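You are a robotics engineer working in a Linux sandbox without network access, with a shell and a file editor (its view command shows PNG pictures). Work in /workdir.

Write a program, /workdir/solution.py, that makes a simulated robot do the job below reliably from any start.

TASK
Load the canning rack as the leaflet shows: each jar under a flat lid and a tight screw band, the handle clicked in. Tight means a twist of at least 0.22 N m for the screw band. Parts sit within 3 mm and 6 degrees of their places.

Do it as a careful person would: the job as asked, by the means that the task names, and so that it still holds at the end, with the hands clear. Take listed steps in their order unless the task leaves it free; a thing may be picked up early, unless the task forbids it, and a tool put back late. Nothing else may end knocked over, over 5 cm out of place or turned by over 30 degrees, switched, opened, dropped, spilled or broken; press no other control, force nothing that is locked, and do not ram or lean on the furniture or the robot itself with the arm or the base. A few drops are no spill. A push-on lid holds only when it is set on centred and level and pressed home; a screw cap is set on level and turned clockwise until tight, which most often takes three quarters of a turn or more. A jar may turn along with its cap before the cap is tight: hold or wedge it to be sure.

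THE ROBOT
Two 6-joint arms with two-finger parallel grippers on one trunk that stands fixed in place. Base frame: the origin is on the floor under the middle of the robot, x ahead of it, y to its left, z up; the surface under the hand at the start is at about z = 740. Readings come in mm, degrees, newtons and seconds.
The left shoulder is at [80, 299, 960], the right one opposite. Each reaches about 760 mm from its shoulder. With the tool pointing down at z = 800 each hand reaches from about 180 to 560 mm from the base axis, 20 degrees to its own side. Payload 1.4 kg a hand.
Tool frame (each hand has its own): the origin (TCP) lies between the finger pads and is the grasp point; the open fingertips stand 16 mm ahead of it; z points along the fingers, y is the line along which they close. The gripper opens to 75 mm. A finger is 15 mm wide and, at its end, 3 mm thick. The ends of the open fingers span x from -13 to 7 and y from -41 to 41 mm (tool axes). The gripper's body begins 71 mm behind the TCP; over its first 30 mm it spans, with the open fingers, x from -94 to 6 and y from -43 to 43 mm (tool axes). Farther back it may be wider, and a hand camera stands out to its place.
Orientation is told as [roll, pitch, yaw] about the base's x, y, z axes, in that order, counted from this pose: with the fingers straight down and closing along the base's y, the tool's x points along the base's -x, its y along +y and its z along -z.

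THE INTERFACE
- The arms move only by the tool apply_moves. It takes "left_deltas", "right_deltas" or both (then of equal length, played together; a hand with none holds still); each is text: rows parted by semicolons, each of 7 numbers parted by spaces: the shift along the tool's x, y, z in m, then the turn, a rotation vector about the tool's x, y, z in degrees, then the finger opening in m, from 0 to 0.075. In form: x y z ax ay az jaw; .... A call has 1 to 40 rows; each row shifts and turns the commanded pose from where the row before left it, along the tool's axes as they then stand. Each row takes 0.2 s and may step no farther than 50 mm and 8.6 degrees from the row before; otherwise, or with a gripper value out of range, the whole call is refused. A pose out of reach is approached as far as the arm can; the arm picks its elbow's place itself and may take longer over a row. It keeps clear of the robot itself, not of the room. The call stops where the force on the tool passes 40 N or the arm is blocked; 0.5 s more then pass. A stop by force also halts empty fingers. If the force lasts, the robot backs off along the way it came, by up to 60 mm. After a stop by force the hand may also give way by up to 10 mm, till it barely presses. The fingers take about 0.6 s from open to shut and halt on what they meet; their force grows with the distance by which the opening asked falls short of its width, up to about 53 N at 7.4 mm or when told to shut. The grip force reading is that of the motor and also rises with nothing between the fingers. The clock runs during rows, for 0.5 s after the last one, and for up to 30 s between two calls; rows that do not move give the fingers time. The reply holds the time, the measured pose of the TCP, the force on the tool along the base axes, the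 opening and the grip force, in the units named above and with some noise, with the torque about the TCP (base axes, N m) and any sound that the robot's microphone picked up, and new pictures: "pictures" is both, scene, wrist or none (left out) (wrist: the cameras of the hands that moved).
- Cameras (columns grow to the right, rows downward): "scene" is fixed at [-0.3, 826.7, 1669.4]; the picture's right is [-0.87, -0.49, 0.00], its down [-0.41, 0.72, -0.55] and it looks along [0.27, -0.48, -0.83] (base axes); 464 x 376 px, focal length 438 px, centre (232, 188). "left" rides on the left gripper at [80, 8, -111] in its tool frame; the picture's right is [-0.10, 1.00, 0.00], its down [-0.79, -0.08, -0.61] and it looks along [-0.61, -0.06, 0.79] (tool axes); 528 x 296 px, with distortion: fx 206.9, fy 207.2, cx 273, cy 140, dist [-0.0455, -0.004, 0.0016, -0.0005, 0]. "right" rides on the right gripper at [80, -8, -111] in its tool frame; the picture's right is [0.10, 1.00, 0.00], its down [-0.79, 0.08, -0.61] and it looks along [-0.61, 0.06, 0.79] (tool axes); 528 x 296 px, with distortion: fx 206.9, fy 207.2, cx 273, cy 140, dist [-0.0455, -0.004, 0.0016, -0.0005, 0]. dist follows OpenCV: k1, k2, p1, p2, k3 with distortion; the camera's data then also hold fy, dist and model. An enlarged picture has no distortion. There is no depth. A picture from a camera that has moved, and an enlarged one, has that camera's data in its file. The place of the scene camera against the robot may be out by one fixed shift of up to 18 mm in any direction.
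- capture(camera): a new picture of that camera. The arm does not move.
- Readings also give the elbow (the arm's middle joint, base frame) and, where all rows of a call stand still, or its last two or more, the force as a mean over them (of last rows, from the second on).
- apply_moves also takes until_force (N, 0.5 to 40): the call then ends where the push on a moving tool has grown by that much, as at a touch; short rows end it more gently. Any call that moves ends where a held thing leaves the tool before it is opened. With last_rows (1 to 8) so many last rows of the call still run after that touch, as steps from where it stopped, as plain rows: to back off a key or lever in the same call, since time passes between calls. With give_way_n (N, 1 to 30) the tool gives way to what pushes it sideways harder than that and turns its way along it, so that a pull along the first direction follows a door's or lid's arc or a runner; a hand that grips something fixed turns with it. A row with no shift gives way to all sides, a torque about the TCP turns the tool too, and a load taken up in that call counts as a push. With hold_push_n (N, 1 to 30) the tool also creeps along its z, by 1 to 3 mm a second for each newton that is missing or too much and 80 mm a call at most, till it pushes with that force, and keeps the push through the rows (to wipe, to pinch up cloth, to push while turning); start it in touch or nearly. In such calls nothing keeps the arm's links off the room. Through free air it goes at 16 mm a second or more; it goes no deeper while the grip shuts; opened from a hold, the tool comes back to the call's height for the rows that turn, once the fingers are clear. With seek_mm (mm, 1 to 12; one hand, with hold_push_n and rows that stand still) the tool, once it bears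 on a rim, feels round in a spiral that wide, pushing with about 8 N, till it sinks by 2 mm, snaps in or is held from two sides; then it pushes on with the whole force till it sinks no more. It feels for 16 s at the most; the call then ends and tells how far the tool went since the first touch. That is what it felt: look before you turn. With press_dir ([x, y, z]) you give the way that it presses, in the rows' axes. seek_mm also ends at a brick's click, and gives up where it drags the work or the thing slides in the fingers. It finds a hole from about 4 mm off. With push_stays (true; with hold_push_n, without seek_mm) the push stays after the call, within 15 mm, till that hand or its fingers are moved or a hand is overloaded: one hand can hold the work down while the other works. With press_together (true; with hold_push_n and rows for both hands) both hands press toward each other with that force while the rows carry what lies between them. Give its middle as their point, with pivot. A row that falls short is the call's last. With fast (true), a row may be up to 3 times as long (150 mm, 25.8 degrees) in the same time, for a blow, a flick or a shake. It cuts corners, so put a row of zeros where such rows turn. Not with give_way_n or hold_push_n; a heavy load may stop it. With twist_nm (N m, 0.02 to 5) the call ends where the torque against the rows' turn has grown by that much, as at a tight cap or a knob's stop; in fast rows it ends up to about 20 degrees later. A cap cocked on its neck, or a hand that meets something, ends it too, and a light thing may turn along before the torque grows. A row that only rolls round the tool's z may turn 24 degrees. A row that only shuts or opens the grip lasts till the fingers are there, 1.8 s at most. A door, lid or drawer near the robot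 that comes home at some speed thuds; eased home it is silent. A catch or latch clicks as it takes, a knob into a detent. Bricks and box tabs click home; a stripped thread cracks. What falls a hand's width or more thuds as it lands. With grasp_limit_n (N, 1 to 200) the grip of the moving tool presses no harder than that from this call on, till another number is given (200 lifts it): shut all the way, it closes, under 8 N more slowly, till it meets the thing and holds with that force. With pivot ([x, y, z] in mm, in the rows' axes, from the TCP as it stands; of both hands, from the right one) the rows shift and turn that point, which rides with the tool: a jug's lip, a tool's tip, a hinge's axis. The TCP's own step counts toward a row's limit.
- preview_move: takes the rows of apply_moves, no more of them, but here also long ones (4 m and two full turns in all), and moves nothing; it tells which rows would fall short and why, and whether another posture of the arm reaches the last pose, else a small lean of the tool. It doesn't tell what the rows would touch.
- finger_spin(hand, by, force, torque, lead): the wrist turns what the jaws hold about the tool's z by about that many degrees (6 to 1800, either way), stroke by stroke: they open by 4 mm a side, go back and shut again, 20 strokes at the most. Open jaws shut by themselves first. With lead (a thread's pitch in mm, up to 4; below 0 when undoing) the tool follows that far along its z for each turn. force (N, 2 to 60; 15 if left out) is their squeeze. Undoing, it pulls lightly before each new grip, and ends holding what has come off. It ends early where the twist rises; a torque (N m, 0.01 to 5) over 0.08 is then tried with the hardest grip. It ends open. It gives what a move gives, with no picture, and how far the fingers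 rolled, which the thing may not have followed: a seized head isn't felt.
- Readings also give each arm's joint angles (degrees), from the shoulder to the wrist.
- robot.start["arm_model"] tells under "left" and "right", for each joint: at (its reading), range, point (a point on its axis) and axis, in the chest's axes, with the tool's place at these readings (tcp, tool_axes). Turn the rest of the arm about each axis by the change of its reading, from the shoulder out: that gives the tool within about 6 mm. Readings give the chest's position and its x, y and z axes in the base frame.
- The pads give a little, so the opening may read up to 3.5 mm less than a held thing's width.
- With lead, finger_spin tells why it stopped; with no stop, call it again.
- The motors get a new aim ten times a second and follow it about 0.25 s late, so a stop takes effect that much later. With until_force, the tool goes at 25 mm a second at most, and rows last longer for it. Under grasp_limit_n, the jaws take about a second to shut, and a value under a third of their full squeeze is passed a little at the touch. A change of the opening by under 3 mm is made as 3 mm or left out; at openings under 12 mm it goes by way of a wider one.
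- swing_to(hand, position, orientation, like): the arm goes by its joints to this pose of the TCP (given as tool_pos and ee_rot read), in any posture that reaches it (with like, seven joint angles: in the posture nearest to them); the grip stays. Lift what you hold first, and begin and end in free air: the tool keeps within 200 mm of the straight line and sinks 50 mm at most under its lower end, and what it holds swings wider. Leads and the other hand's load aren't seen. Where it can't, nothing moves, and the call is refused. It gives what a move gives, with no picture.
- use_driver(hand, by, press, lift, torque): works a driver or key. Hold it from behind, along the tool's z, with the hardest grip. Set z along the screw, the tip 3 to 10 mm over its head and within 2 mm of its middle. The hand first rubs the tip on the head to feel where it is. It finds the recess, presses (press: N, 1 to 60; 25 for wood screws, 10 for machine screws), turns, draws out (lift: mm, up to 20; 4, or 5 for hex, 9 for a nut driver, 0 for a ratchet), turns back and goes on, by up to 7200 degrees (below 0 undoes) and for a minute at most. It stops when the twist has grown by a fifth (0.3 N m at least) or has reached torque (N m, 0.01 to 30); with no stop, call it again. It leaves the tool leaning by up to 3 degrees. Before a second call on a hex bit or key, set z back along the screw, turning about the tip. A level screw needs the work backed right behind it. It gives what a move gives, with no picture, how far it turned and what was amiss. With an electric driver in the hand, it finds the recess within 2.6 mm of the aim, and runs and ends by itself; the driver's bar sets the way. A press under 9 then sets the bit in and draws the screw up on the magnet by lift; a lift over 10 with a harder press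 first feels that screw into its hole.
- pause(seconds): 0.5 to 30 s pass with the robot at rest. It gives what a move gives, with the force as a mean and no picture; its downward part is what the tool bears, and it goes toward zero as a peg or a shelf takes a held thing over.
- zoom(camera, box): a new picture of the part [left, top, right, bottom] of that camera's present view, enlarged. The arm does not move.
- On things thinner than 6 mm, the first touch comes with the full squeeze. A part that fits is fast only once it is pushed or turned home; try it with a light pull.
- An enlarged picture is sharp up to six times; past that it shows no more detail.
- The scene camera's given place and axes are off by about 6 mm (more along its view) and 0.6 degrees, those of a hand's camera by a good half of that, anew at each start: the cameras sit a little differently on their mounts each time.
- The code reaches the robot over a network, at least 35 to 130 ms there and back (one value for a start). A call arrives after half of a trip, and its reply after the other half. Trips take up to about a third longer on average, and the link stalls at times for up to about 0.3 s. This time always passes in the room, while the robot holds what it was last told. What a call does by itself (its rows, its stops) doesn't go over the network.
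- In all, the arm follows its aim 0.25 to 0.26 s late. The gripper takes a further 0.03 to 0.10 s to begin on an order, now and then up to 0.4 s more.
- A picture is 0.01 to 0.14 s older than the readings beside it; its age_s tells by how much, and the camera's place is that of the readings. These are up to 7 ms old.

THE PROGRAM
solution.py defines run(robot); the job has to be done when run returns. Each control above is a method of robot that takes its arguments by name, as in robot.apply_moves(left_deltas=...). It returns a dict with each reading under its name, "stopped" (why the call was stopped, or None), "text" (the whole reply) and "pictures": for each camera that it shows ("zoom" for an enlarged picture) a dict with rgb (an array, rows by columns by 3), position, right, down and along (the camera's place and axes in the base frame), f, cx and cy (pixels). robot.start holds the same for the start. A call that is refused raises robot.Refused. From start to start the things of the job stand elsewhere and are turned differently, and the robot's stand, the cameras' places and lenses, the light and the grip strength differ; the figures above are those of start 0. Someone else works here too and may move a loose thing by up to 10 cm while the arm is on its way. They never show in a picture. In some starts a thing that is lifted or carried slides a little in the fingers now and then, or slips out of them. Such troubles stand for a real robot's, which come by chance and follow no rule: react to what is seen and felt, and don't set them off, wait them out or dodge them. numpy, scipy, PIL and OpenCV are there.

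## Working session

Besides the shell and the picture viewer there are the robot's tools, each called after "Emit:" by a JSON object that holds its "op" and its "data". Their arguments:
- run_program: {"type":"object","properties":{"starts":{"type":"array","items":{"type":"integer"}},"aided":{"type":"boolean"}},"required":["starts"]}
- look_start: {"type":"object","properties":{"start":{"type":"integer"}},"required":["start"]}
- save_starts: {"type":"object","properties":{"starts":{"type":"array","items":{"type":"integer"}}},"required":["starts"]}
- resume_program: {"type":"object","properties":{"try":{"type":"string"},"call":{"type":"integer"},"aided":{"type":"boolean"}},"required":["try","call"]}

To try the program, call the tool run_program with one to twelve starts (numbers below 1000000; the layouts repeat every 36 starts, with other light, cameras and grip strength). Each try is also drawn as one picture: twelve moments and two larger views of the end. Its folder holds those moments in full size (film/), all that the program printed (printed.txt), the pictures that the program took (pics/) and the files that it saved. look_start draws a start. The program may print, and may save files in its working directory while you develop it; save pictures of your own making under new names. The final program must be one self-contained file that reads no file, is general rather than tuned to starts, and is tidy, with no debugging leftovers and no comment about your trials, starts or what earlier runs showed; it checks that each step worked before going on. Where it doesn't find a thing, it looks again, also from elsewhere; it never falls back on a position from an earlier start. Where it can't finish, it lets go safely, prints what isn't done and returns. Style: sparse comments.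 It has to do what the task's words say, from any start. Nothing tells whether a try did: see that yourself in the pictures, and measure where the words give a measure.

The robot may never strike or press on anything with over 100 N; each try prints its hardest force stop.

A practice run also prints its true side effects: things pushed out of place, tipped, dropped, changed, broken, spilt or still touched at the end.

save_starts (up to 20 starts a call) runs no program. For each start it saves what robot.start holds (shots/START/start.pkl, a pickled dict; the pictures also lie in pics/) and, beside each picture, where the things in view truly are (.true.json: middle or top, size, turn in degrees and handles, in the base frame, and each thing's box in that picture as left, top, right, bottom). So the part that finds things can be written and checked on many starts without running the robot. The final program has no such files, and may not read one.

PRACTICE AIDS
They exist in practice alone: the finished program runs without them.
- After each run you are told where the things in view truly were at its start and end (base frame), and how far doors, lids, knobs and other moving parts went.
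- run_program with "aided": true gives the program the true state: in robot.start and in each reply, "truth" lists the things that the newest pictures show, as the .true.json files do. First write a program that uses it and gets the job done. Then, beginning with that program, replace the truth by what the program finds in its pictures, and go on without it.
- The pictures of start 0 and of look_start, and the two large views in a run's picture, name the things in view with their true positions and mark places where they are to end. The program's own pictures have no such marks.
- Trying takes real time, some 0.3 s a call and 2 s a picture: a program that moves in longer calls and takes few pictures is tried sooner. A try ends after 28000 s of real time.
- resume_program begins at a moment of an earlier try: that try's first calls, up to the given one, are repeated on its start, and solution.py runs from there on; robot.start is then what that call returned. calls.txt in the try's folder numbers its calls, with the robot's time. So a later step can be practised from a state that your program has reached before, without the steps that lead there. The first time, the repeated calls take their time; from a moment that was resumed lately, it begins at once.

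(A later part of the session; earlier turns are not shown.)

```bash
cd /workdir/dev; sed -n 401,800p m_work.py
```

```text
        arm.move(rest + 7 * UP - axes @ hold.top, axes, 15.0, 0)
        arm.settle(rest, hold.top, axes, 0.8, 2.0)
        self.log("lid at", tips, arm.point(hold.top) - rest, arm.q[2])  #D
        if not self.holding(arm, "lid"):
            raise Failed("the lid has slipped out")
        self.stage[k] = ASKEW
        self.release(arm, OPENING["lid"])
        arm.jaw = 75.0
        arm.rise(35, 10.0, 3)
        self.seat_lid(k, 2.2)

    def seat_lid(self, k, first_limit=0.0):
        """Sees that a lid lies level on its jar; if not, pinches it and the neck together, which centres it."""
        arm = self.left
        for limit in (first_limit, 2.3, 2.8, 3.3, 3.3):
            guess = self.ring(k, LID_TOP)
            if np.linalg.norm(arm.point(grip_point("lid", 10)) - guess - 42 * UP) > 25:
                plan = self.stance(arm, "lid", guess, TILTS)
                self.travel(arm, guess + 42 * UP - tool(*plan[1:]) @ grip_point("lid", plan[2]), tool(*plan[1:]))
            found = self.locate(arm, "lid", guess, 14, 3.0)
            if found is None:
                self.review(k)
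                raise Failed("the lid does not show on its jar")
            top, axis = found
            self.log("lid off", top - guess, lean_of(axis), self.true("flat", top), self.true("jelly", top))  #D
            if lean_of(axis) < limit and flat(top - guess) < 7:
                self.stage[k] = LID
                return
            way = bearing(top - guess if lean_of(axis) < 2 else -axis)
            place = at_height(top - polar(1.5, way), guess[2] - 2)
            plan = self.stance(arm, "lid", place, TILTS, across=polar(1, way + 90))
            if plan is None:
                break
            axes, held = tool(*plan[1:]), grip_point("lid", plan[2])
            self.travel(arm, place + 22 * UP - axes @ held, axes)
            arm.jaw = OPENING["lid"]
            arm.settle(place, held, axes, 1.2, 2.0)
            self.log("pinch", wrap(plan[1] + 90 - way, 180), plan[2], arm.point(held) - place)  #D
            arm.grip(46.5)
            self.log("  width", arm.width)  #D
            arm.grip(OPENING["lid"])
            arm.jaw = 75.0
            arm.rise(42, 10.0, 3)
        raise Failed("the lid stays askew on its jar")

    def load_band(self, k):
        arm = self.left
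        self.fetch("band", self.ring(k, BAND_SET))
        for shift in ([0, 0], [0, 0], [0, 2], [0, -2], [2.5, 0], [-3, 0]):
            lid, axis, axes = self.over_jar(k, "lid")
            self.log("target lid", lid - self.ring(k, LID_TOP), lean_of(axis), self.true("flat", lid))  #D
            if lean_of(axis) > 4.4 + self.reseated[k] or flat(lid - self.ring(k, 0)) > 8:
                self.stage[k] = ASKEW
                self.reseated[k] += 1
                return
            self.hook_band(lid, axes, shift)
            if self.band_is_on(lid):
                break
        else:
            raise Failed("the band does not go over its lid")
        arm.move(arm.pose()[0], wait=0)
        self.stage[k], top = BAND, arm.point(self.hold.top)
        self.release(arm, OPENING["band"])
        self.screw(k, top)

    def hook_band(self, lid, axes, shift):
        """Hooks the band's low side over the lid, draws it back till it bears there, and lets it down level."""
        arm, foot, obstacles = self.left, self.hold.foot, self.obstacles(lid)

        def pose(way, along, depth, lean):
            leaning = rot(polar(lean, way + 90)) @ axes
            return lid + rz(way) @ [shift[0] + along, shift[1], -depth] - leaning @ foot, leaning

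        def merit(lean):
            poses = [pose(ahead, 0, depth, lean) for depth in (-10, 5)]
            return min(self.gap(arm, poses, obstacles, arm.width, False), 2) - 9 * sum(not arm.reaches(*p, -2) for p in poses)

        ahead = bearing(axes[:, 1]) - 90
        lean = max(HOOK_LEANS, key=merit)
        way, lean = ahead + 180 * (lean < 0), abs(lean)
        p, leaning = pose(way, 0.5, -10, lean)
        arm.move(p, leaning, 15.0, 2)
        above = p + leaning @ foot + 10 * (arm.arc(foot) - UP)
        if not arm.trim(above, foot, 0.9, 3.0, 4) and flat(arm.point(foot) - above) > 3:
            return
        arm.lower(foot, lid[2] - 3, 2.0)
        self.log("hook", way - ahead, self.hold.tilt, (arm.point(foot) - lid) @ rz(way), arm.q[2])  #D
        arm.follow([pose(way, along, 4, lean) for along in (-1.5, -3.5, -5.5)], 1, -polar(0.8, way, 2.5))
        drawn = (arm.point(foot) - lid) @ rz(way) - [*shift, 0]
        self.log("  drawn", drawn)  #D
        if drawn[2] > 2:
            return
        path = [pose(way, drawn[0] - 0.5, depth, lean) for depth, lean in ((5, 8), (6.5, 5), (8, 2), (9, 0))]
        arm.follow(path, 1, -polar(0.6, way, 3.0))
        self.log("  level", (arm.point(foot) - lid) @ rz(way))  #D
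        if arm.point(foot)[2] > lid[2] - 4.5:
            arm.wiggle(1.0, 4.0)
            self.log("  wiggled", (arm.point(foot) - lid) @ rz(way))  #D

    def band_is_on(self, lid):
        """Whether the held band has got down to the thread; in doubt it is lifted, to see if the jar comes along."""
        arm, hold = self.left, self.hold
        seen = self.check_hold(arm, arm.look(arm.point(hold.top) + circle(36)))
        p, axes = arm.pose()
        depth = lid[2] - arm.point(hold.foot)[2]
        self.log("  depth", depth, lean_of(axes @ hold.axis), self.peek(lid))  #D
        if depth < 2 or (seen and depth > 4.3 and lean_of(axes @ hold.axis) < 5):
            return depth >= 2
        arm.move(p + 25 * UP, axes, 6.0, 3)
        view = arm.look(lid + circle(36), lid + circle(36, 30)).without(arm.point(hold.top) + solid("band"))
        shown = view.free(view.project(lid + circle(22, 0, 12))).sum()
        tone = ring_tones(view, lid, np.eye(3), 16, 19, 22)
        self.log("  lifted", shown, tone, self.peek(lid))  #D
        if shown >= 3 and tone[2] > 0.3 and tone[1] < 0.7 * tone[2]:
            return False
        arm.move(p, axes, 6.0, 1, -3 * UP)
        return True

    def check_band(self, k, guess):
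        found = self.locate(self.left, "band", guess, 10, 5.0)
        if found is None:
            self.left.rise(35)
            self.review(k)
            raise Failed("the band does not show on its jar")
        return found[0]

    def band_pose(self, place, yaw, tilt, roll, top):
        """The tool's pose when it holds a band whose jar leans in its ring, standing on the edge of its foot."""
        lean, a = rot(polar(roll, yaw)), np.radians(abs(roll))
        along = place[2] - self.plate - (29.5 - 28 * np.sin(a)) / np.cos(a)
        axes = lean @ tool(yaw, tilt)
        return at_height(place, self.plate + 29.5) + along * lean[:, 2] - axes @ top, axes

    def stroke_range(self, place, tilt, roll, margin):
        """The yaws between which the hand can turn a band, also with the jar leaning sideways by roll."""
        arm, obstacles, runs = self.left, self.obstacles(place), [[]]

        def clear(yaw, roll):
            pose = self.band_pose(place, yaw, tilt, roll, grip_point("band", tilt))
            return arm.reaches(*pose, margin) and self.gap(arm, [pose], obstacles, 55 if roll else 66, False) >= 3 + margin

        for yaw in arm.heading(place) + np.arange(95, -96, -5):
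            if all(clear(yaw, r) for r in {0.0, roll}):
                runs[-1].append(yaw)
            else:
                runs.append([])
        longest = max(runs, key=len) or [arm.heading(place)]
        return longest[0], longest[-1]

    def stroke_plan(self, place, rolls, longest, tilt_cost):
        """Tilt, roll, and first and last yaw of the best stroke; the margins shrink where there is little room."""
        for margin in (3.0, 1.0, -1.0):
            plans = [(min(a - b, longest), tilt, roll, (a + b) / 2)
                     for tilt in TILTS for roll in rolls for a, b in [self.stroke_range(place, tilt, roll, margin)]]
            span, tilt, roll, middle = max(plans, key=lambda plan: (plan[0] > 40, plan[0] - tilt_cost * abs(plan[1] - 5)))
            if span > 40:
                break
        return tilt, roll, middle + span / 2, middle - span / 2

    def swivel(self, place, yaw, tilt):
        """Turns the open hand about a band."""
        arm, top = self.left, grip_point("band", tilt)
        poses = arm.line((arm.point(top), arm.pose()[1]), (place, tool(yaw, tilt)), 12, 8.0)
        arm.follow([(p - axes @ top, axes) for p, axes in poses], 0)
        arm.anchor()

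    def surround(self, k, place, yaw, tilt):
        """Brings the open fingers round a band on its jar; gives where its top truly is."""
        arm, top, axes = self.left, grip_point("band", tilt), tool(yaw, tilt)
        if np.linalg.norm(arm.point(top) - place) < 14:
            self.swivel(place, yaw, tilt)
        else:
            arm.jaw = 75.0
            self.travel(arm, place + 35 * UP - axes @ top, axes)
        return self.check_band(k, place)

    def take_band(self, place, yaw, tilt):
        """Grips a band on its jar; gives where its top lies in the tool's axes."""
        arm, top = self.left, grip_point("band", tilt)
        if np.linalg.norm(arm.point(top) - place) > 7 or abs(rotvec(arm.pose()[1] @ tool(yaw, tilt).T)).max() > 5:
            self.swivel(place, yaw, tilt)
        arm.trim(place, top, 1.3, 2.0, 3)
        self.log("regrip", arm.point(top) - place)  #D
        arm.grip(0.0)
        if not self.holding(arm, "band"):
            raise Failed("the fingers missed the band on its jar")
        p, axes = arm.pose()
        return (place - p) @ axes * [1, 0, 1]

    def screw(self, k, place=None):
        """Turns a band down its thread stroke by stroke, till it sinks no more, and then tight."""
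        arm, seat = self.left, self.ring(k, BAND_TOP)
        tilt, _, start, end = self.stroke_plan(seat, [0.0], 190, 1.5)
        place = seat + 3 * UP if place is None else place
        sinking, heights, resisted = THREAD_PITCH * (start - end) / 360, [], 0
        self.log("strokes", tilt, start - end)  #D
        for _ in range(4 + int(1000 / max(start - end, 45))):
            place = self.surround(k, place, start, tilt)
            heights.append(place[2])
            descent = max(heights) - place[2]
            self.log("band height", place[2] - seat[2], descent)  #D
            if len(heights) > 1 and heights[-2] - heights[-1] < 0.35 * sinking:
                tight = self.tighten(k, place)
                resisted += tight
                # a wedged thread can resist before it is run down, so the descent has to bear the twist out
                if tight and (descent > 0.8 * THREAD_PITCH or resisted == 3):
                    self.stage[k] = TIGHT
                    return
                place = self.surround(k, place, start, tilt)
            top = self.take_band(place, start, tilt)
            place = place - np.clip(THREAD_PITCH - descent, 0, sinking) * UP
            yaws = np.linspace(start, end, int((start - end) / 7.5) + 2)[1:]
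            arm.follow([self.band_pose(place, yaw, tilt, 0, top) for yaw in yaws], 1, arm.push(12))
            self.log("stroke", arm.point(top) - place, self.twist(top))  #D
            arm.move(arm.pose()[0], wait=0)
            self.release(arm, OPENING["band"])
        raise Failed("the band does not go down its thread")

    def twist(self, top):
        """The torque that the hand feels about the band."""
        reply, axes = self.left.reply, self.left.pose()[1]
        return np.array(reply["left_torque"]) - np.cross(axes @ top, reply["left_force"]) / 1000

    def tighten(self, k, place):
        """Wedges the jar by leaning it in its ring, so that it can't turn along, and twists the band."""
        arm = self.left
        tilt, roll, start, end = self.stroke_plan(place, [16.0, -16.0], 80, 0.5)
        way, step = np.sign(roll), np.clip((start - end - 22) / 9, 2, 4)
        self.log("wedge plan", tilt, way, start - end)  #D
        top = self.take_band(place, start, tilt)
        self.log("before", self.peek(place))  #D
        yaw, moment, twist, push = start - 10, 0.0, 0.0, arm.push(12)
        arm.follow([self.band_pose(place, start - 10 * t, tilt, 13 * way * t, top) for t in np.linspace(0.2, 1, 5)], 1, push)
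        while twist < TWIST and yaw > end + 12:
            axis = arm.pose()[1] @ (UP @ tool(0, tilt))
            roll, moment, yaw = way * np.clip(lean_of(axis) + 1, 14, 19), min(moment + 0.15, 0.75), yaw - step
            arm.follow([self.band_pose(place, y, tilt, roll, top) for y in (yaw + step / 2, yaw)], 1, push, polar(way * moment, yaw))
            twist = self.twist(top) @ axis
            self.log("wedge", yaw - start, lean_of(axis), twist, self.peek(place))  #D
        arm.follow([self.band_pose(place, yaw - 12 * t * t, tilt, 13 * way * (1 - t), top) for t in np.linspace(0.1, 1, 7)], 1, -5 * UP)
        arm.move(place - tool(yaw - 14, tilt) @ top, tool(yaw - 14, tilt), wait=1)
        self.release(arm, OPENING["band"])
        if twist < TWIST:
            return False
        arm.jaw = 75.0
        arm.rise(40, 12.0, 3)
        found = self.locate(arm, "band", place, 12)
        self.log("tight", found and (found[0] - self.ring(k, BAND_TOP), lean_of(found[1])), self.peek(place))  #D
        return bool(found and lean_of(found[1]) < 4 and found[0][2] < self.ring(k, BAND_TOP)[2] + 3.5)

    def find_socket(self, yaw):
        """Looks past the held rod for the hole in the middle of the rack."""
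        arm, hold = self.left, self.hold
        axes = tool(yaw, hold.tilt)
        for attempt, aside in enumerate((16, -24, 28, -12)):
            self.travel(arm, self.socket() + rz(yaw) @ [min(25 - 3 * hold.tilt, 0), aside, 80] - axes @ hold.foot, axes)
            self.track(self.rack_view(arm, 125).without(*self.standing()))
            hole = measure_socket(arm.look(self.socket() + circle(24)), self.socket())
            self.log("socket", hole is not None and hole - self.socket())  #D
            if hole is not None:
                return hole
            if attempt == 1:
                self.find_rack()
        self.find_rack()
        return self.socket()

    def push_home(self, hole, tip, axes):
        """Lets the rod down to the socket's catch, then pushes ever harder till it is heard to snap in."""
        arm = self.left
        spot = at_height((arm.point(tip) + hole) / 2, hole[2])
        arm.move(spot - 20 * UP - axes @ tip, axes, 4.0, 2, -2 * UP)
        self.log("down", arm.point(tip) - hole, arm.snapped)  #D
        for force in (7, 11, 14, 17, 21, 26):
            if arm.snapped or flat(arm.point(tip) - hole) > 20:
                break
            arm.follow([(spot - depth * UP - axes @ tip, axes) for depth in (22, 23)], 2, -force * UP)
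            self.log("push", force, arm.point(tip) - hole, arm.snapped)  #D
        arm.move(at_height(spot, arm.point(tip)[2]) - axes @ tip, axes, wait=1)

    def load_handle(self):
        arm = self.left
        self.fetch("handle", self.socket() + 170 * UP)
        hold, tip, level = self.hold, self.hold.foot, None
        yaw = self.placing("handle", self.socket() + 170 * UP, hold.tilt, hold.top)[0]
        hole, axes = self.find_socket(yaw), tool(yaw, hold.tilt)
        self.travel(arm, hole + 28 * UP - axes @ tip, axes)
        view = arm.look(arm.point(tip) + circle(18, -8), arm.point(tip) + circle(18, 70))
        seen, share = measure_rod(view, arm.point(tip), axes @ hold.axis)
        self.log("rod", hold.tilt, (seen - arm.point(tip)) @ rz(yaw), share, view.free(view.project(seen - 8 * UP)))  #D
        if share > 0.6:
            shift = (seen - arm.point(tip)) @ rz(yaw) * [view.free(view.project(seen - 8 * UP)), 1, 0]
            tip = tip + (rz(yaw) @ shift) @ axes
        arm.snapped = False
        for shift in [np.zeros(3)] + sorted(lattice(2.2, 6.6, 2.2, 0), key=lambda s: np.hypot(s[0], 1.8 * s[1])):
            spot = hole + rz(yaw) @ shift + (level or 0) * UP
            off = arm.land(spot, tip, axes, 5.0 if level else 10.0, 0.5, 2.5) + spot - hole
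            arm.wiggle(1.5, 7.0)
            depth = (arm.point(tip) - hole)[2]
            self.log("land", shift, off @ rz(yaw), depth)  #D
            if depth < min(level or 0, off[2]) - 4 or depth < -9:
                self.push_home(hole, tip, axes)
                if arm.snapped:
                    return self.leave_handle()
                arm.rise(40, 8.0)
            else:
                level = level or off[2]
            if not self.holding(arm, "handle"):
                break
        raise Failed("the handle does not go into its socket")

    def leave_handle(self):
        self.handle_in = True
        self.things.append(Thing("handle", at_height(self.rack, KNOB_TOP)))
        self.release(self.left)
        self.left.rise(60)

    def review(self, k):
        """Looks what a ring holds, and takes that as its stage; where nothing can be made out, the stage stays."""
        arm, seen, known = self.left, [], min(self.stage[k], BAND)
        self.find_rack()
        for yaw in (0, 45, -45):
            top = self.ring(k, JAR_TOP)
            self.aim_at(arm, top, yaw, 0, 200, JAR_TOP + (110 if self.hold else 50))
            view = arm.look(top + circle(48, 8), self.ring(k, PLATE) + circle(30))
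            for stage, kind, z in ((BAND, "band", BAND_TOP + 3), (LID, "lid", LID_TOP), (JAR, "jar", JAR_TOP)):
                found = identify(view, kind, self.ring(k, z), 10, 4.0)
                if found and coloured_like(view, kind, found[0], levelling(found[1]).T):
                    seen.append(stage)
            spots = dark_spots(view, top, 30)
            if len(spots) and (flat(spots[:, None] - rack_holes(self.rack)[12 + 3 * k:][:3]).min(0) < 3.5).all():
                seen.append(EMPTY)
            if seen and max(seen) >= known:
                break
        self.log("review", k, self.stage[k], seen)  #D
        if seen and max(seen) != known:
            self.stage[k] = ASKEW if max(seen) == LID else max(seen)

    def step(self):
        """Does the next thing that the leaflet asks for; far rings come before near ones."""
        if not self.prepared:
            return self.prepare()
        k = min(range(6), key=lambda k: (PHASE[self.stage[k]], -self.stage[k], -self.left.distance(self.ring(k, 0))))
        self.save(); self.log("==", k, self.stage)  #D
        if self.stage[k] == TIGHT:
            return self.load_handle()
        if self.hold and self.stage[k] in (ASKEW, BAND):
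            self.put_down(self.working, self.resting_places())
        (self.load_jar, self.load_lid, self.seat_lid, self.load_band, self.screw)[self.stage[k]](k)

    def work(self):
        """Goes on step by step; gives the reason if it gets no further."""
        best, troubles = 0, 0
        while not self.handle_in:
            try:
                self.step()
                reason = "the steps do not hold"
            except (Failed, self.left.robot.Refused) as trouble:
                reason = str(trouble)
                self.log("TROUBLE", reason)  #D
                if self.hold and self.hold.kind == "handle" and self.left.snapped:
                    self.attempt(self.leave_handle)
                else:
                    self.attempt(self.recover)
            progress = sum(self.stage) + self.prepared
            best, troubles = max(best, progress), 0 if progress > best else troubles + 1
            if troubles > 7:
                return reason

    def attempt(self, action):
        try:
            action()
        except (Failed, self.left.robot.Refused) as trouble:
            self.log("TROUBLE in", action.__name__, trouble)  #D
            return False
        return True

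    def withdraw(self):
        """Puts down what is still held and takes the hand clear."""
        arm = self.working
        if self.hold:
            self.attempt(lambda: self.put_down(arm, self.resting_places()))
        if arm.jaw < 75:
            self.attempt(lambda: self.release(arm))
        self.attempt(lambda: self.park(arm))

    def missing(self):
        counts = [(sum(s < stage for s in self.stage), what) for stage, what in
                  ((JAR, "jars to load"), (LID, "lids to set on"), (TIGHT, "bands to screw tight"))]
        return [f"{n} {what}" for n, what in counts if n] + ["the handle to click in"] * (not self.handle_in)


def run(robot):
    job = Job(robot)
    job = begin(robot)  #D
    reason = job.work()
    job.withdraw()
    job.log("end", job.stage, job.handle_in)  #D
    if not job.handle_in:
        print(f"Not done, as {reason}. Still left: {', '.join(job.missing())}.")
```

```bash
cd /workdir/dev; cat m_vis.py
```

```text
# ---------------------------------------------------------------- cameras

def tones(rgb):
    """Brightness, redness and yellowness, in which edges count alike in shade and in glare."""
    r, g, b = np.moveaxis(np.log(np.asarray(rgb, np.float32) + 12), -1, 0)
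    return np.stack([(r + g + b) / 3, 1.4 * (r - g), 1.4 * (g - b)], -1)


class View:
    """A picture with its lens and its place in the room."""

    def __init__(self, picture, p, axes):
        self.rgb, self.blurred = picture["rgb"], {}
        self.p, self.axes = p, axes
        self.focal = np.array([picture["f"], picture.get("fy", picture["f"])])
        self.dist = np.array(picture.get("dist", np.zeros(5)), float)
        self.centre = np.array([picture["cx"], picture["cy"]]) - (0.95 if self.dist.any() else 0.5)
        self.open = np.zeros(self.rgb.shape[:2], np.uint8)
        self.open[2:-2, 2:-2] = 1

    def placed(self, p, axes):
        other = copy.copy(self)
        other.p, other.axes = p, axes
        return other

    def project(self, points):
        c = (np.asarray(points, float) - self.p) @ self.axes
        depth = np.maximum(c[..., 2], 1e-3)
        x, y = np.clip(c[..., 0] / depth, -1.9, 1.9), np.clip(c[..., 1] / depth, -1.1, 1.1)
        k1, k2, p1, p2, k3 = self.dist
        r2 = x * x + y * y
        gain = 1 + r2 * (k1 + r2 * (k2 + r2 * k3))
        return np.stack([x * gain + 2 * p1 * x * y + p2 * (r2 + 2 * x * x),
                         y * gain + p1 * (r2 + 2 * y * y) + 2 * p2 * x * y], -1) * self.focal + self.centre

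    def scale(self, point):
        return self.focal[0] / np.linalg.norm(point - self.p)

    def onto(self, point, z):
        """Where the line of sight through a point meets a level."""
        return self.p + (point - self.p) * (z - self.p[2]) / (point[2] - self.p[2])

    def without(self, *solids):
        """The same view, blind where these convex clouds of points stand."""
        other = copy.copy(self)
        other.open = self.open.copy()
        for points in solids:
            cv2.fillConvexPoly(other.open, cv2.convexHull(np.rint(self.project(points)).astype(np.int32)), 0)
        return other

    def free(self, pixels):
        h, w = self.open.shape
        at = np.rint(pixels).astype(int)
        return self.open[at[..., 1].clip(0, h - 1), at[..., 0].clip(0, w - 1)] > 0

    def sample(self, pixels, blur=0.0):
        if blur not in self.blurred:
            image = self.rgb.astype(np.float32)
            self.blurred[blur] = cv2.GaussianBlur(image, (0, 0), blur) if blur else image
        uv = np.asarray(pixels, np.float32)
        return cv2.remap(self.blurred[blur], uv[..., 0], uv[..., 1], cv2.INTER_LINEAR, borderMode=cv2.BORDER_REPLICATE)

    def footprint(self, z):
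        """Middle and half width of what the picture shows well on a level."""
        grid = at_height(self.p, z) + lattice(20, 420, 420, 0)
        grid = grid[self.free(self.project(grid)) & (flat(grid - self.p) < 1.5 * (self.p[2] - z))]
        low, high = (grid.min(0), grid.max(0)) if len(grid) else (at_height(self.p, z),) * 2
        return (low + high) / 2, int((high - low).max() / 2 + 20)

    def from_above(self, centre, half, step=1.0, axes=np.eye(3)):
        """The picture as seen square on to a plane through centre, and where it is valid."""
        g = np.arange(-half, half + step / 2, step)
        grid = centre + g[:, None, None] * axes[:, 0] + g[None, :, None] * axes[:, 1]
        pixels = self.project(grid)
        blur = round(0.3 * step * self.scale(centre), 1)
        return self.sample(pixels, blur if blur > 0.4 else 0.0), self.free(pixels), grid


def peaks(score, size, least):
    i, j = np.nonzero((score == ndimage.maximum_filter(score, size)) & (score > least))
    order = np.argsort(-score[i, j])
    return i[order], j[order]


# ---------------------------------------------------------------- outlines

def normals_of(view, points, tangents):
    pixels = view.project(points)
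    along = view.project(points + 0.01 * tangents) - pixels
    return pixels, along[..., ::-1] * [1, -1] / (np.linalg.norm(along, axis=-1, keepdims=True) + 1e-12)


def find_edges(view, pixels, normals, reach, weights):
    """Offsets along the normals to the best edges nearby, and how clear they are."""
    offsets = np.arange(-reach - 1, reach + 1.1, 0.5)
    grid = pixels[:, None] + offsets[None, :, None] * normals[:, None]
    along = normals[:, ::-1] * [-1, 1]
    colour = sum(view.sample(grid + s * along[:, None], 0.7) for s in (-2, -1, 0, 1, 2)) / 5
    t = tones(colour) * weights
    steps = np.linalg.norm(t[:, 4:] - t[:, :-4], axis=-1) * view.free(grid[:, 2:-2])
    offsets, rows = offsets[2:-2], np.arange(len(pixels))
    k = np.clip((steps * np.exp(-0.5 * (offsets / reach) ** 2)).argmax(1), 2, len(offsets) - 3)
    # the edge lies where the colour itself is half way, not its logarithm
    window = colour[rows[:, None], k[:, None] + np.arange(-2, 7)]
    change = window[:, -1] - window[:, 0]
    share = ((window - window[:, :1]) * change[:, None]).sum(-1) / ((change ** 2).sum(-1)[:, None] + 1e-6)
    shift = np.clip(0.5 * (4.5 - share.clip(0, 1).sum(1)), -1, 1)
    return offsets[k] + shift, np.clip(steps[rows, k] / 0.2 - 0.25, 0, 1)


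def fit_edges(view, edges, centre, axes, spread, weights):
    """Place and axes of a thing whose edges lie within 3 mm of the guess, and the share of them that is seen."""
    prior, scale, x = np.array(spread, float), view.scale(centre), np.zeros(5)

    def turned(v):
        return axes @ rot([v[3], v[4], 0])

    for reach in (3.0 * scale, 2.0 * scale, 1.2 * scale, 3, 2.5):
        def outline(v):
            return centre + v[:3] + edges[0] @ turned(v).T

        pixels, normals = normals_of(view, outline(x), edges[1] @ turned(x).T)
        slopes = np.array([((view.project(outline(x + 0.1 * e)) - pixels) * normals).sum(1) / 0.1 for e in np.eye(5)]).T
        found, clear = find_edges(view, pixels, normals, max(reach, 2.5), weights)
        step, noise = np.zeros(5), 0.6 + 0.3 * scale
        for width in np.geomspace(max(reach, 2), max(reach / 4, 0.6), 6):
            weight = clear / (1 + ((found - slopes @ step) / width) ** 2) ** 2 / noise ** 2
            step = np.linalg.solve(slopes.T * weight @ slopes + np.diag(prior ** -2),
                                   slopes.T @ (weight * found) - x / prior ** 2)
        x = x + step
    hits = (np.abs(found - slopes @ step) < 0.7 + 0.1 * scale) & (clear > 0.2)
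    return centre + x[:3], turned(x), hits.sum() / max(view.free(pixels).sum(), 0.7 * len(hits))


def along_line(corners, count):
    t = (np.arange(count)[:, None] + 0.5) / count
    points = np.concatenate([a + t * (b - a) for a, b in zip(corners, corners[1:])])
    return points, np.repeat(np.diff(corners, axis=0), count, 0)


def silhouette(view, profile, centre, axes):
    """Evenly spread points and tangents round a convex turned shape, in its own axes."""
    cloud = np.concatenate([circle(r, z, 10) for r, z in profile])
    pixels = view.project(centre + cloud @ axes.T).astype(np.float32)
    hull = cv2.convexHull(pixels, returnPoints=False).ravel()
    hull = np.r_[hull, hull[0]]
    run = np.r_[0, np.cumsum(np.linalg.norm(np.diff(pixels[hull], axis=0), axis=1))]
    points = np.array([np.interp(np.arange(72) / 72 * run[-1], run, c) for c in cloud[hull].T]).T
    return points, np.roll(points, -1, 0) - np.roll(points, 1, 0)


def contrast(view, edges, centres, axes, weights, most, gap=0.6):
    """For each of many places: how much more of a tone lies inside the outline than outside."""
    pixels, normals = normals_of(view, centres[:, None] + edges[0] @ axes.T, edges[1] @ axes.T)
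    gap = 1 + gap * view.scale(centres.mean(0))
    step = (tones(view.sample(pixels - gap * normals, 1.0)) - tones(view.sample(pixels + gap * normals, 1.0))) @ weights
    seen = view.free(pixels)
    return (step.clip(-most / 2, most) * seen).sum(1) / np.maximum(seen.sum(1), 0.8 * seen.shape[1]) / most


def lattice(step, *halves):
    return np.array(list(itertools.product(*(np.arange(-h, h + 0.01, step) for h in halves))))


# ---------------------------------------------------------------- jars, lids, bands and the handle

# Circles about the middle of a thing's top: radius, height, and how far a point may face the camera to show
OUTLINE = {
    "jar": [(20.55, -7.4, -1, 0.2), (20.65, 0.0, 0.6, 1)],
    "lid": [(24.2, -0.1, -1, 0.15), (24.2, -2.1, 0.15, 1)],
    "band": [(19.85, 0.0, -1, 1), (26.8, -0.3, -1, 0.1)],
}
RINGS = {"jar": (-6.0, [20.5]), "lid": (-1.0, [24.5]), "band": (0.0, [20.0, 27.0])}
TONE_WEIGHTS = {"jar": (0.5, 1.0, 0.3), "lid": (0.6, 1.0, 1.0), "band": (1.0, 1.0, 1.0)}
KNOB = [(10.7, 0.0), (12.5, -0.7), (13.2, -2.5), (13.2, -32.0), (12.5, -33.8), (10.7, -34.5)]
KNOB_TOP = 911.0
JELLY_TONE = (0.0, 0.6, -0.8)
JELLY = [(19.4, 30.0), (24.0, 19.0), (24.0, -27.0), (21.0, -31.0)]


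def ring_kernel(radius):
    i, j = np.mgrid[-31:32, -31:32].astype(np.float32)
    weight = np.exp(-0.5 * ((np.hypot(i, j) - radius) / 0.8) ** 2)
    angle = 2 * np.arctan2(j, i)
    return np.array([weight * np.cos(angle), weight * np.sin(angle), weight]) / weight.sum()


def ring_map(view, kind, centre, half, axes=np.eye(3)):
    """For each place round centre: how well the edges there run in this kind's circles."""
    height, radii = RINGS[kind]
    top, valid, grid = view.from_above(centre + height * axes[:, 2], half + 30, 1.0, axes)
    t = cv2.GaussianBlur(tones(top) * np.float32(TONE_WEIGHTS[kind]), (0, 0), 0.8)
    gi, gj = (cv2.Sobel(t, -1, *d) / 8 for d in ((0, 1), (1, 0)))
    power = (gi * gi + gj * gj).sum(-1) + 0.025 ** 2
    valid = ndimage.binary_erosion(valid, iterations=2).astype(np.float32)
    fields = [valid * (gi * gi - gj * gj).sum(-1) / power, valid * 2 * (gi * gj).sum(-1) / power, valid]
    kernel = sum(ring_kernel(r) for r in radii) / len(radii)
    a, b, seen = (cv2.filter2D(f, -1, k.astype(np.float32))[30:-30, 30:-30] for f, k in zip(fields, kernel))
    return (a + b) / np.maximum(seen, 0.7), grid[30:-30, 30:-30] - height * axes[:, 2]


def fit_round(view, kind, centre, depth, lean, axes=np.eye(3)):
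    ring = circle(1.0, 0, 3)
    facing = ring @ polar(1, bearing((view.p - centre) @ axes))
    parts = [(ring[(facing >= low) & (facing <= high)], r, z) for r, z, low, high in OUTLINE[kind]]
    edges = np.concatenate([u * r + z * UP for u, r, z in parts]), np.concatenate([np.cross(UP, u) for u, _, _ in parts])
    return fit_edges(view, edges, centre, axes, [20, 20, depth, lean, lean], TONE_WEIGHTS[kind])


def ring_tones(view, centre, axes, *radii, rank=50):
    pixels = view.project(centre + np.concatenate([circle(r, 0, 12) for r in radii]) @ axes.T)
    seen = view.free(pixels)
    return np.percentile(tones(view.sample(pixels[None], 0.7))[0][seen if seen.any() else ~seen], rank, 0)


def measure(view, kind, guess, within=12, depth=6.0, axes=np.eye(3)):
    """The best fit of a jar's, lid's or band's top near the guess: middle, axes and the share of edges seen."""
    best = guess, axes, 0.0
    leans = [np.zeros(3)] + [polar(16, a) for a in range(0, 360, 60)] * (kind != "jar")
    for lean, drop in itertools.product(leans, [0] + [5, -5, 10] * (within > 5)):
        plane = rot(lean) @ axes
        score, grid = ring_map(view, kind, guess - drop * UP, within, plane)
        for start in grid[peaks(score, 5, max(0.7 * score.max(), 0.2))][:2]:
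            fit = fit_round(view, kind, start, depth, 0.01 if kind == "jar" else 8.0, plane)
            best = max(best, fit, key=lambda f: f[2])
        if best[2] > 0.8:
            break
    return best


def coloured_like(view, kind, centre, axes):
    centre = centre + RINGS[kind][0] * axes[:, 2]
    inner, rim, outer = (ring_tones(view, centre, axes, *radii) for radii in ((5, 10, 15), (22.5, 24), (33, 37)))
    if kind == "jar":
        glaring = inner[0] > outer[0] - 0.2 and inner[1] > 0.08
        red = ring_tones(view, centre, axes, 10, 16, rank=85)[1] > 0.8
        return inner[1] > 0.9 or ((glaring or red) and inner[2] < 0.25 + 0.2 * inner[1])
    if kind == "lid":
        glaring = inner[0] > 5.2 and rim[2] > 0.28 and inner[1] < 0.45
        return glaring or (min(inner[2], rim[2]) > 0.66 and inner[1] < 0.62 * inner[2])
    if centre[2] > PLATE + 55:
        return abs(rim[1]) < 0.28 and rim[2] < min(0.45, inner[2] - 0.15)
    return abs(rim[1]) < 0.28 and rim[2] < 0.38 and inner[2] < 0.75 and inner[0] < 5.3


def identify(view, kind, guess, within, depth, axis=UP):
    """Top and axis of a jar, lid or band near the guess, or None."""
    centre, axes, share = measure(view, kind, guess, within, depth, levelling(axis).T)
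    needed = 0.5 if coloured_like(view, kind, centre, axes) else 0.85
    LOG.write(f"   identify {kind} {fmt(centre)} {fmt(centre - guess)} share {share:.2f}/{needed} lean {fmt(rotvec(axes))}\n")  #D
    return (centre, axes[:, 2]) if share > needed and np.linalg.norm(centre - guess) < within + 12 else None


def find_round(view, kind, z, allowed):
    """Merit and place of all that looks like this kind on a level."""
    score, grid = ring_map(view, kind, *view.footprint(z))
    found = []
    for i, j in list(zip(*peaks(score, 25, 0.3)))[:30]:
        if allowed(grid[i, j]) and coloured_like(view, kind, grid[i, j], np.eye(3)):
            centre, axes, share = measure(view, kind, grid[i, j], 3)
            if share > 0.6 and share * score[i, j] > 0.27 and coloured_like(view, kind, centre, axes):
                found.append((share * score[i, j], view.onto(centre, z)))
    return found


def blobs(view, z, weights, radius, least):
    """Places on a level where a tone stands out from what lies round it."""
    top, valid, grid = view.from_above(*view.footprint(z), 2.0)
    field, valid = tones(top) @ np.float32(weights), valid.astype(np.float32)
    near, far = (cv2.GaussianBlur(field * valid, (0, 0), s) / (cv2.GaussianBlur(valid, (0, 0), s) + 1e-3)
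                 for s in (radius / 4, radius))
    return grid[peaks((near - far) * valid, radius, least)][:5]


def measure_knob(view, guess, within=12, depth=4.0):
    edges = silhouette(view, KNOB, guess, np.eye(3))
    centres = guess + lattice(2.0, within, within, 0)
    merit = contrast(view, edges, centres, np.eye(3), [-1, 0, 0], 0.5)
    centre = centres[merit.argmax()]
    edges = silhouette(view, KNOB, centre, np.eye(3))
    centre, _, share = fit_edges(view, edges, centre, np.eye(3), [20, 20, depth, 0.01, 0.01], (1, 0.5, 0.5))
    inside = ring_tones(view, centre - 16 * UP, np.eye(3), 3, 7)
    return share * merit.max() * (np.abs(inside[1:]).max() < 0.25), centre


def find_knob(view, allowed):
    fits = [measure_knob(view, at_height(spot, KNOB_TOP), 16) for spot in blobs(view, KNOB_TOP - 16, (-1, 0, 0), 14, 0.2)
            if allowed(spot)]
    return [(merit, view.onto(top, KNOB_TOP)) for merit, top in fits if merit > 0.4]


def measure_rod(view, tip, axis):
    """The middle of the rod's end, at the given height along it, and the share of its edges that is seen."""
    axes = levelling(axis).T
    edges = silhouette(view, [(4.0, 0.0), (4.0, 120.0)], tip, axes)
    edges = tuple(e[edges[0][:, 2] < 70] for e in edges)
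    around = circle(1.0, 0, 10)
    around = around[around @ polar(1, bearing((view.p - tip) @ axes)) > 0.2]
    edges = np.r_[edges[0], 4 * around], np.r_[edges[1], np.cross(UP, around)]
    fits = [fit_edges(view, edges, tip + shift, axes, [4, 4, 0.01, 1, 1], (1, 0.5, 0.5)) for shift in lattice(4, 8, 8, 0)]
    return max(fits, key=lambda fit: fit[2] - flat(fit[0] - tip) / 100)[::2]


def measure_socket(view, guess, within=10):
    around = circle(1.0, 0, 10)
    edges = 4.5 * around, np.cross(around, UP)
    centres = guess + lattice(0.5, within, within, 0)
    merit = contrast(view, edges, centres, np.eye(3), [-1, 0, 0], 0.4)
    centre, _, share = fit_edges(view, edges, centres[merit.argmax()], np.eye(3), [1, 1, 0.01, 0.01, 0.01], (1, 0, 0))
    return centre if merit.max() > 0.8 and share > 0.45 else None


def lying_axes(heading):
    return rz(heading) @ ry(90)


def measure_lying(view, guess, within=12):
    """Merit, middle and the mouth's heading of a jar on its side."""
    fits = []
    for heading in range(0, 360, 12):
        axes = lying_axes(heading)
        edges, centres = silhouette(view, JELLY, guess, axes), guess + lattice(3.0, within, within, 0)
        merit = contrast(view, edges, centres, axes, JELLY_TONE, 0.25, 2.5)
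        fits.append((merit.max(), centres[merit.argmax()], heading))
    first = max(fits, key=lambda f: f[0])
    other = max((f for f in fits if abs(wrap(f[2] - first[2])) > 140), key=lambda f: f[0])
    fits = []
    for _, centre, rough in (first, other):
        for heading in rough + np.arange(-9, 10, 3.0):
            axes = lying_axes(heading)
            edges, centres = silhouette(view, JELLY, centre, axes), centre + lattice(1.0, 3, 3, 0)
            merit = contrast(view, edges, centres, axes, JELLY_TONE, 0.25, 1.2)
            fits.append((merit.max(), centres[merit.argmax()], heading))
    return max(fits, key=lambda f: f[0])


def find_lying(view, allowed):
    fits = [measure_lying(view, spot) for spot in blobs(view, BOARD + 23, JELLY_TONE, 28, 0.1) if allowed(spot)]
    return [fit for fit in fits if fit[0] > 0.4]


# ---------------------------------------------------------------- the rack

RING_RADIUS = 85.0
HOLES = np.array([polar(r, 30 + 60 * k) for r in (40, 106) for k in range(6)]
                 + [polar(RING_RADIUS, 60 * k) + polar(12, 60 * k + 120 * j) for k in range(6) for j in range(3)])


def rack_holes(rack):
    return HOLES @ rz(rack[2]).T + at_height(rack, PLATE)


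def dark_spots(view, centre, half):
    top, valid, grid = view.from_above(at_height(centre, PLATE), half)
    smooth = cv2.GaussianBlur(np.log(top.mean(-1) + 25), (0, 0), 2.8)
    xx, yy, xy = (cv2.Sobel(smooth, -1, i, j) / 4 for i, j in ((2, 0), (0, 2), (1, 1)))
    e = ((xx + yy) / 2 - np.hypot((xx - yy) / 2, xy)) * 2.8 ** 2
    i, j = peaks(e, 7, 0.1)
    keep = ndimage.binary_erosion(valid, iterations=5)[i, j]
    i, j = i[keep], j[keep]
    di = (e[i - 1, j] - e[i + 1, j]) / (2 * (e[i - 1, j] - 2 * e[i, j] + e[i + 1, j]) - 1e-9)
    dj = (e[i, j - 1] - e[i, j + 1]) / (2 * (e[i, j - 1] - 2 * e[i, j] + e[i, j + 1]) - 1e-9)
    return grid[i, j] + np.c_[di, dj, 0 * di]


def vote_for_rack(spots, yaws, scales):
    best = (0.0, None, None)
    for yaw in yaws:
        for scale in scales:
            pattern = scale * HOLES @ rz(yaw).T
            votes = (spots[:, None, :2] - pattern[None, :, :2]).reshape(-1, 2)
            low = votes.min(0)
            cells = np.rint((votes - low) / 2).astype(int)
            tally = np.zeros(cells.max(0) + 1, np.float32)
            np.add.at(tally, tuple(cells.T), 1)
            tally = cv2.GaussianBlur(tally, (7, 7), 1.3, borderType=cv2.BORDER_CONSTANT)
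            peak = np.unravel_index(tally.argmax(), tally.shape)
            if tally[peak] > best[0]:
                centre = low + 2 * np.array(peak)
                best = (tally[peak], np.r_[centre, yaw], pattern + at_height(centre, PLATE))
    return best[1:]


def match_rack(view, centre, half, yaws):
    """Rough rack pose, hole numbers and hole pixels in a view whose own pose may be degrees off."""
    spots = dark_spots(view, centre, half)
    if len(spots) < 8:
        return None
    rack, expected = vote_for_rack(spots, yaws, (0.9, 0.95, 1.0, 1.05, 1.1))
    holes, fitted, x = rack_holes(rack), view, np.zeros(6)
    for tolerance in (6, 5, 3, 2):
        gaps = np.linalg.norm(spots[:, None] - expected[None], axis=-1)
        ids = np.nonzero(gaps.min(0) < tolerance)[0]
        if len(ids) < 8:
            return None
        pixels = fitted.project(spots[gaps.argmin(0)[ids]])

        def misfit(v):
            seen = view.placed(view.p + v[:3], rot(v[3:]) @ view.axes).project(holes[ids])
            return np.r_[(seen - pixels).ravel() / 0.3, v / [25, 25, 25, 5, 5, 5]]

        x = least_squares(misfit, x, loss="soft_l1").x
        fitted = view.placed(view.p + x[:3], rot(x[3:]) @ view.axes)
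        spots, expected = dark_spots(fitted, rack, 130), holes
        if len(spots) < 8:
            return None
    return (rack, ids, pixels) if len(ids) >= 13 else None


def track_rack(view, rack, within, turn):
    """The rack's pose near the given one, the plate's height, and how many holes tell so."""
    spots = dark_spots(view, rack, 125 + within)
    best = (0.0, None, None)
    for yaw in np.arange(-turn, turn + 0.1, 1.5):
        offsets = spots[:, None] - rack_holes(rack + [0, 0, yaw])[None]
        near = np.argwhere(flat(offsets) < within)
        shifts = offsets[tuple(near.T)]
        agree = np.exp(-(flat(shifts[:, None] - shifts[None]) / 2.5) ** 2)
        if len(near) and agree.sum(1).max() > best[0]:
            k = agree.sum(1).argmax()
            best = agree[k].sum(), near[agree[k] > 0.25], np.r_[shifts[k, :2], yaw, 0]
    if best[0] < 2:
        return rack, PLATE, 0
    pixels, scale = view.project(spots[best[1][:, 0]]), view.scale(at_height(rack, PLATE))

    def misfit(x):
        seen = view.project(rack_holes(rack + x[:3])[best[1][:, 1]] + x[3] * UP)
        return np.r_[(seen - pixels).ravel() / scale / 0.4, x[2] / turn, x[3] / 3]

    fit = least_squares(misfit, best[2], loss="cauchy")
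    return rack + fit.x[:3], PLATE + fit.x[3], int((flat(fit.fun[:-2].reshape(-1, 2)) < 3).sum())
```

```bash
cd /workdir/dev; cat pl.py | head -40; cat m_dev.py; grep -n -E "^ *[0-9]+ " ../runs/031_start30/notes.txt | head -3; grep -n "== " ../runs/031_start30/notes.txt | tail -12
```

```text
from tools import *
# pl.py run[:start] cols scale [from to] : wrist/zoom pictures of a log, labelled with call numbers
a=sys.argv[1].split(':'); L=loadlog((int(a[0]),int(a[1])) if len(a)>1 else int(a[0]))
sel=sys.argv[4:]
def want(n):
    if not sel: return True
    for s in sel:
        if '-' in s:
            x,y=s.split('-')
            if int(x)<=n<=int(y): return True
        elif int(s)==n: return True
ims=[]
for n,name,kw,r in L[1:]:
    for c,p in r['pictures'].items():
        if (c!='scene' or sel) and want(n):
            im=rgb(p)['rgb'].copy(); cv2.putText(im,str(n),(4,16),0,.55,(0,255,255),2); ims.append(im)
show(ims[:30],int(sys.argv[2]),float(sys.argv[3]))


import pickle, time, traceback
class Logged:
    def __init__(self, robot):
        self._r = robot; self.start = robot.start; self.Refused = robot.Refused; self._n = 0; self.note = None; self.clock = 0; self.truth = []
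        self._f = open('log.pkl', 'wb'); self._put('start', {}, robot.start)
    def _put(self, name, kw, r):
        d = dict(r); d['wall'] = time.time(); d['cpu'] = time.process_time(); d['note'] = self.note; self.note = None; d['pictures'] = {c: {k: v for k, v in p.items() if k != 'rgb'} for c, p in (r.get('pictures') or {}).items()}
        self.clock = r.get('clock', self.clock)
        if r.get('pictures'): self.truth = r.get('truth') or []
        pickle.dump((self._n, name, kw, d), self._f); self._f.flush()
    def __getattr__(self, name):
        fn = getattr(self._r, name)
        def call(**kw):
            self._n += 1
            if self._n > 1700: raise SystemExit('call budget')
            try: r = fn(**kw)
            except self.Refused as e:
                LOG.write(f"{self._n} !! refused {name} {e}\n"); self._put(name, kw, dict(text=str(e))); raise
            self._put(name, kw, r)
            extra = [l for l in r.get('text', '').splitlines() if not l.startswith(('left_', 'right_', 'clock', 'chest', 'left joints', 'right joints', 'head pan', 'stops so far'))]
            if name not in ('zoom', 'capture', 'preview_move') and (r.get('stopped') or extra): LOG.write(f"{self._n} !! {name} {r.get('stopped')} {extra}\n")
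            return r
        return call
LOG = open('notes.txt', 'w', buffering=1); STATES = open('states.pkl', 'wb')
def fmt(v):
    if isinstance(v, (float, np.floating)): return f'{v:.2f}'
    if isinstance(v, np.ndarray): return '[' + ' '.join(f'{x:.{2 if np.abs(v).max() < 1.5 else 1}f}' for x in v.ravel()) + ']'
    if isinstance(v, (list, tuple)): return '(' + ' '.join(map(fmt, v)) + ')'
    return str(v)
def _log(self, *a):
    r = self.left.robot; LOG.write(f'{r._n} {r.clock:.0f}s ' + ' '.join(map(fmt, a)) + '\n')
def _true(self, name, near):
    c = [t for t in self.left.robot.truth if name in t['name']]
    if not c: return None
    t = min(c, key=lambda t: flat(np.array(t['centre']) - near)); return [int(v) for v in t['centre'] + [t['yaw'], t['tilt']]]
def _peek(self, near):
    if not AIDED: return ''
    self.left.picture([200, 20, 340, 160]); j, b, r = _true(self, 'jelly', near), _true(self, 'band', near), _true(self, 'rack', near)
    return 'jar', j, 'band', b, 'rel', j and b and wrap(b[3] - j[3]), 'rack', r
def _save(self):
    strip = lambda a: {k: v for k, v in a.__dict__.items() if k not in ("robot", "lens", "reply")}
    d = {k: v for k, v in self.__dict__.items() if k not in ('left', 'right', 'working', 'things', 'hold', 'misses')}
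    pickle.dump((self.left.robot._n, dict(job=d, things=[t.__dict__ for t in self.things], working=self.working.hand, left=strip(self.left), right=strip(self.right))), STATES); STATES.flush()
def _load(self, st):
    self.__dict__.update(st['job']); self.things = [Thing(**t) for t in st['things']]; self.working = getattr(self, st['working'])
    self.left.__dict__.update(st['left']); self.right.__dict__.update(st['right'])
Table.log, Table.peek, Table.true, Table.save, Table.restore = _log, _peek, _true, _save, _load
_look = Arm.look
def _look_logged(self, *c):
    self.robot.note = dict(camera=self.camera(), pose=self.pose(), width=self.width); return _look(self, *c)
Arm.look = _look_logged
AIDED = False
def begin(robot):
    global AIDED
    AIDED = 'truth' in robot.start
    if len(robot.start.get('pictures') or {}) < 3:
        robot.start = dict(robot.start, pictures={h: robot.capture(camera=h)['pictures'][h] for h in ('left', 'right')})
    return Job(Logged(robot))
def guarded(job, f, *a):
    job.save(); job.log('==', f.__name__, *[x for x in a if isinstance(x, (int, str))])
    try: f(*a); return True
    except Exception as e:
        job.log('EXC', traceback.format_exc() if not isinstance(e, Failed) else e); print(f.__name__, a, repr(e)); return False
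1:2 2s travel 1 307.15 24
2:4 4s travel 1 314.69 24
3:8 7s travel 1 318.88 24
176:278 340s == 1 (3 1 1 3 3 3)
188:293 358s == 2 (3 3 1 3 3 3)
209:329 408s == 5 (3 3 3 3 3 3)
254:403 511s == 4 (3 3 3 3 3 5)
297:477 618s == 0 (3 3 3 3 5 5)
340:551 731s == 3 (5 3 3 3 5 5)
390:633 864s == 1 (5 3 3 5 5 5)
445:721 1004s == 2 (5 5 3 5 5 5)
505:827 1166s == 5 (5 5 5 5 5 5)
558:1036 1424s == 5 (5 5 5 5 5 5)
626:1287 1740s == 5 (5 5 5 5 5 5)
690:1530 2049s == 5 (5 5 5 5 5 5)
```

```bash
cd /workdir/dev; sed -n 505,560p ../runs/031_start30/notes.txt | cut -c1-170; python3 pl.py 31:30 4 0.8 828-880
```

```text
827 1166s == 5 (5 5 5 5 5 5)
827 1166s travel 3 24.97 24
830 1170s locate handle [627.0 373.6 912.5] 0.68
830 1170s pick left handle [628.2 373.7 911.8] (28.38 7.06 38)
833 1174s at [0.2 -0.3 1.6] 66.42
834 1176s width 26.20
835 1177s travel 1 24.90 23.90
838 1181s track 3 [-3.1 0.9 -0.4] 746.76
839 1181s socket False
839 1181s travel 1 24.90 23.90
842 1182s track 3 [-4.0 0.6 -0.1] 746.69
843 1182s socket False
843 1182s travel 1 -8.65 -9.65
846 1186s track 5 [-1.7 0.5 -0.2] 747.67
846 1186s travel 1 4.69 -1.65
849 1189s track 0 [0.00 0.00 0.00] 747.00
850 1189s socket False
850 1189s travel 1 25.67 24
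853 1191s track 3 [-0.37 0.65 0.52] 746.52
854 1191s socket False
854 1191s travel 1 -8.82 -9.82
857 1194s track 4 [0.13 -0.42 -0.06] 746.46
857 1194s travel 2 3.06 -2.54
860 1198s rod 38.22 [-0.9 2.4 -0.0] 0.28 False
866 1206s land [0.00 0.00 0.00] [-0.99 -0.29 -0.26] 0.30
875 1217s land [0.00 0.00 0.00] [0.1 -2.2 -0.4] 0.35
884 1229s land [-2.2 0.0 0.0] [-2.4 -0.3 -0.3] 0.29
889 1235s land [2.2 0.0 0.0] [3.5 0.9 -0.1] 0.23
898 1246s land [0.0 -2.2 0.0] [0.5 -2.5 -0.6] 0.21
905 1255s land [0.0 2.2 0.0] [0.9 2.7 -0.4] 0.16
910 1262s land [-4.4 0.0 0.0] [-4.4 -0.3 -0.2] 0.61
919 1273s land [4.4 0.0 0.0] [3.7 1.1 -0.2] 0.31
927 1283s land [-2.2 -2.2 0.0] [-1.8 -1.2 0.0] 0.09
932 1290s land [-2.2 2.2 0.0] [-2.1 1.1 -0.4] 0.14
938 1297s land [2.2 -2.2 0.0] [2.5 -3.5 -0.7] 0.00
943 1304s land [2.2 2.2 0.0] [3.6 3.3 -0.4] 0.16
950 1313s land [-4.4 -2.2 0.0] [-3.6 -2.0 -0.5] 0.17
959 1324s land [-4.4 2.2 0.0] [-3.8 1.7 -0.4] 0.18
968 1335s land [4.4 -2.2 0.0] [5.2 -1.8 -0.7] -0.05
976 1345s land [4.4 2.2 0.0] [4.4 3.1 -0.4] 0.18
984 1356s land [-6.6 0.0 0.0] [-14.1 0.4 -9.8] -24.86
985 1357s down [-26.7 10.4 -25.7] False
992 1366s land [6.6 0.0 0.0] [-0.0 1.6 -8.6] -27.57
993 1368s down [-19.4 7.3 -26.6] False
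1000 1377s land [-6.6 -2.2 0.0] [-11.3 -2.3 -6.8] -27.39
1001 1378s down [-31.6 10.0 -26.9] False
1007 1386s land [-6.6 2.2 0.0] [-16.4 1.6 -10.9] -27.49
1008 1388s down [-31.2 12.1 -27.2] False
1019 1402s land [6.6 -2.2 0.0] [-0.5 -3.1 -7.5] -30.42
1020 1403s down [-24.0 5.8 -29.0] False
1031 1417s land [6.6 2.2 0.0] [-0.0 1.8 -10.8] -33.06
1032 1419s down [-18.6 9.1 -30.5] False
1034 1422s TROUBLE the handle does not go into its socket
1036 1424s == 5 (5 5 5 5 5 5)
1036 1424s travel 1 25.67 24
1039 1426s track 3 [-0.67 0.49 -0.24] 748.61
```

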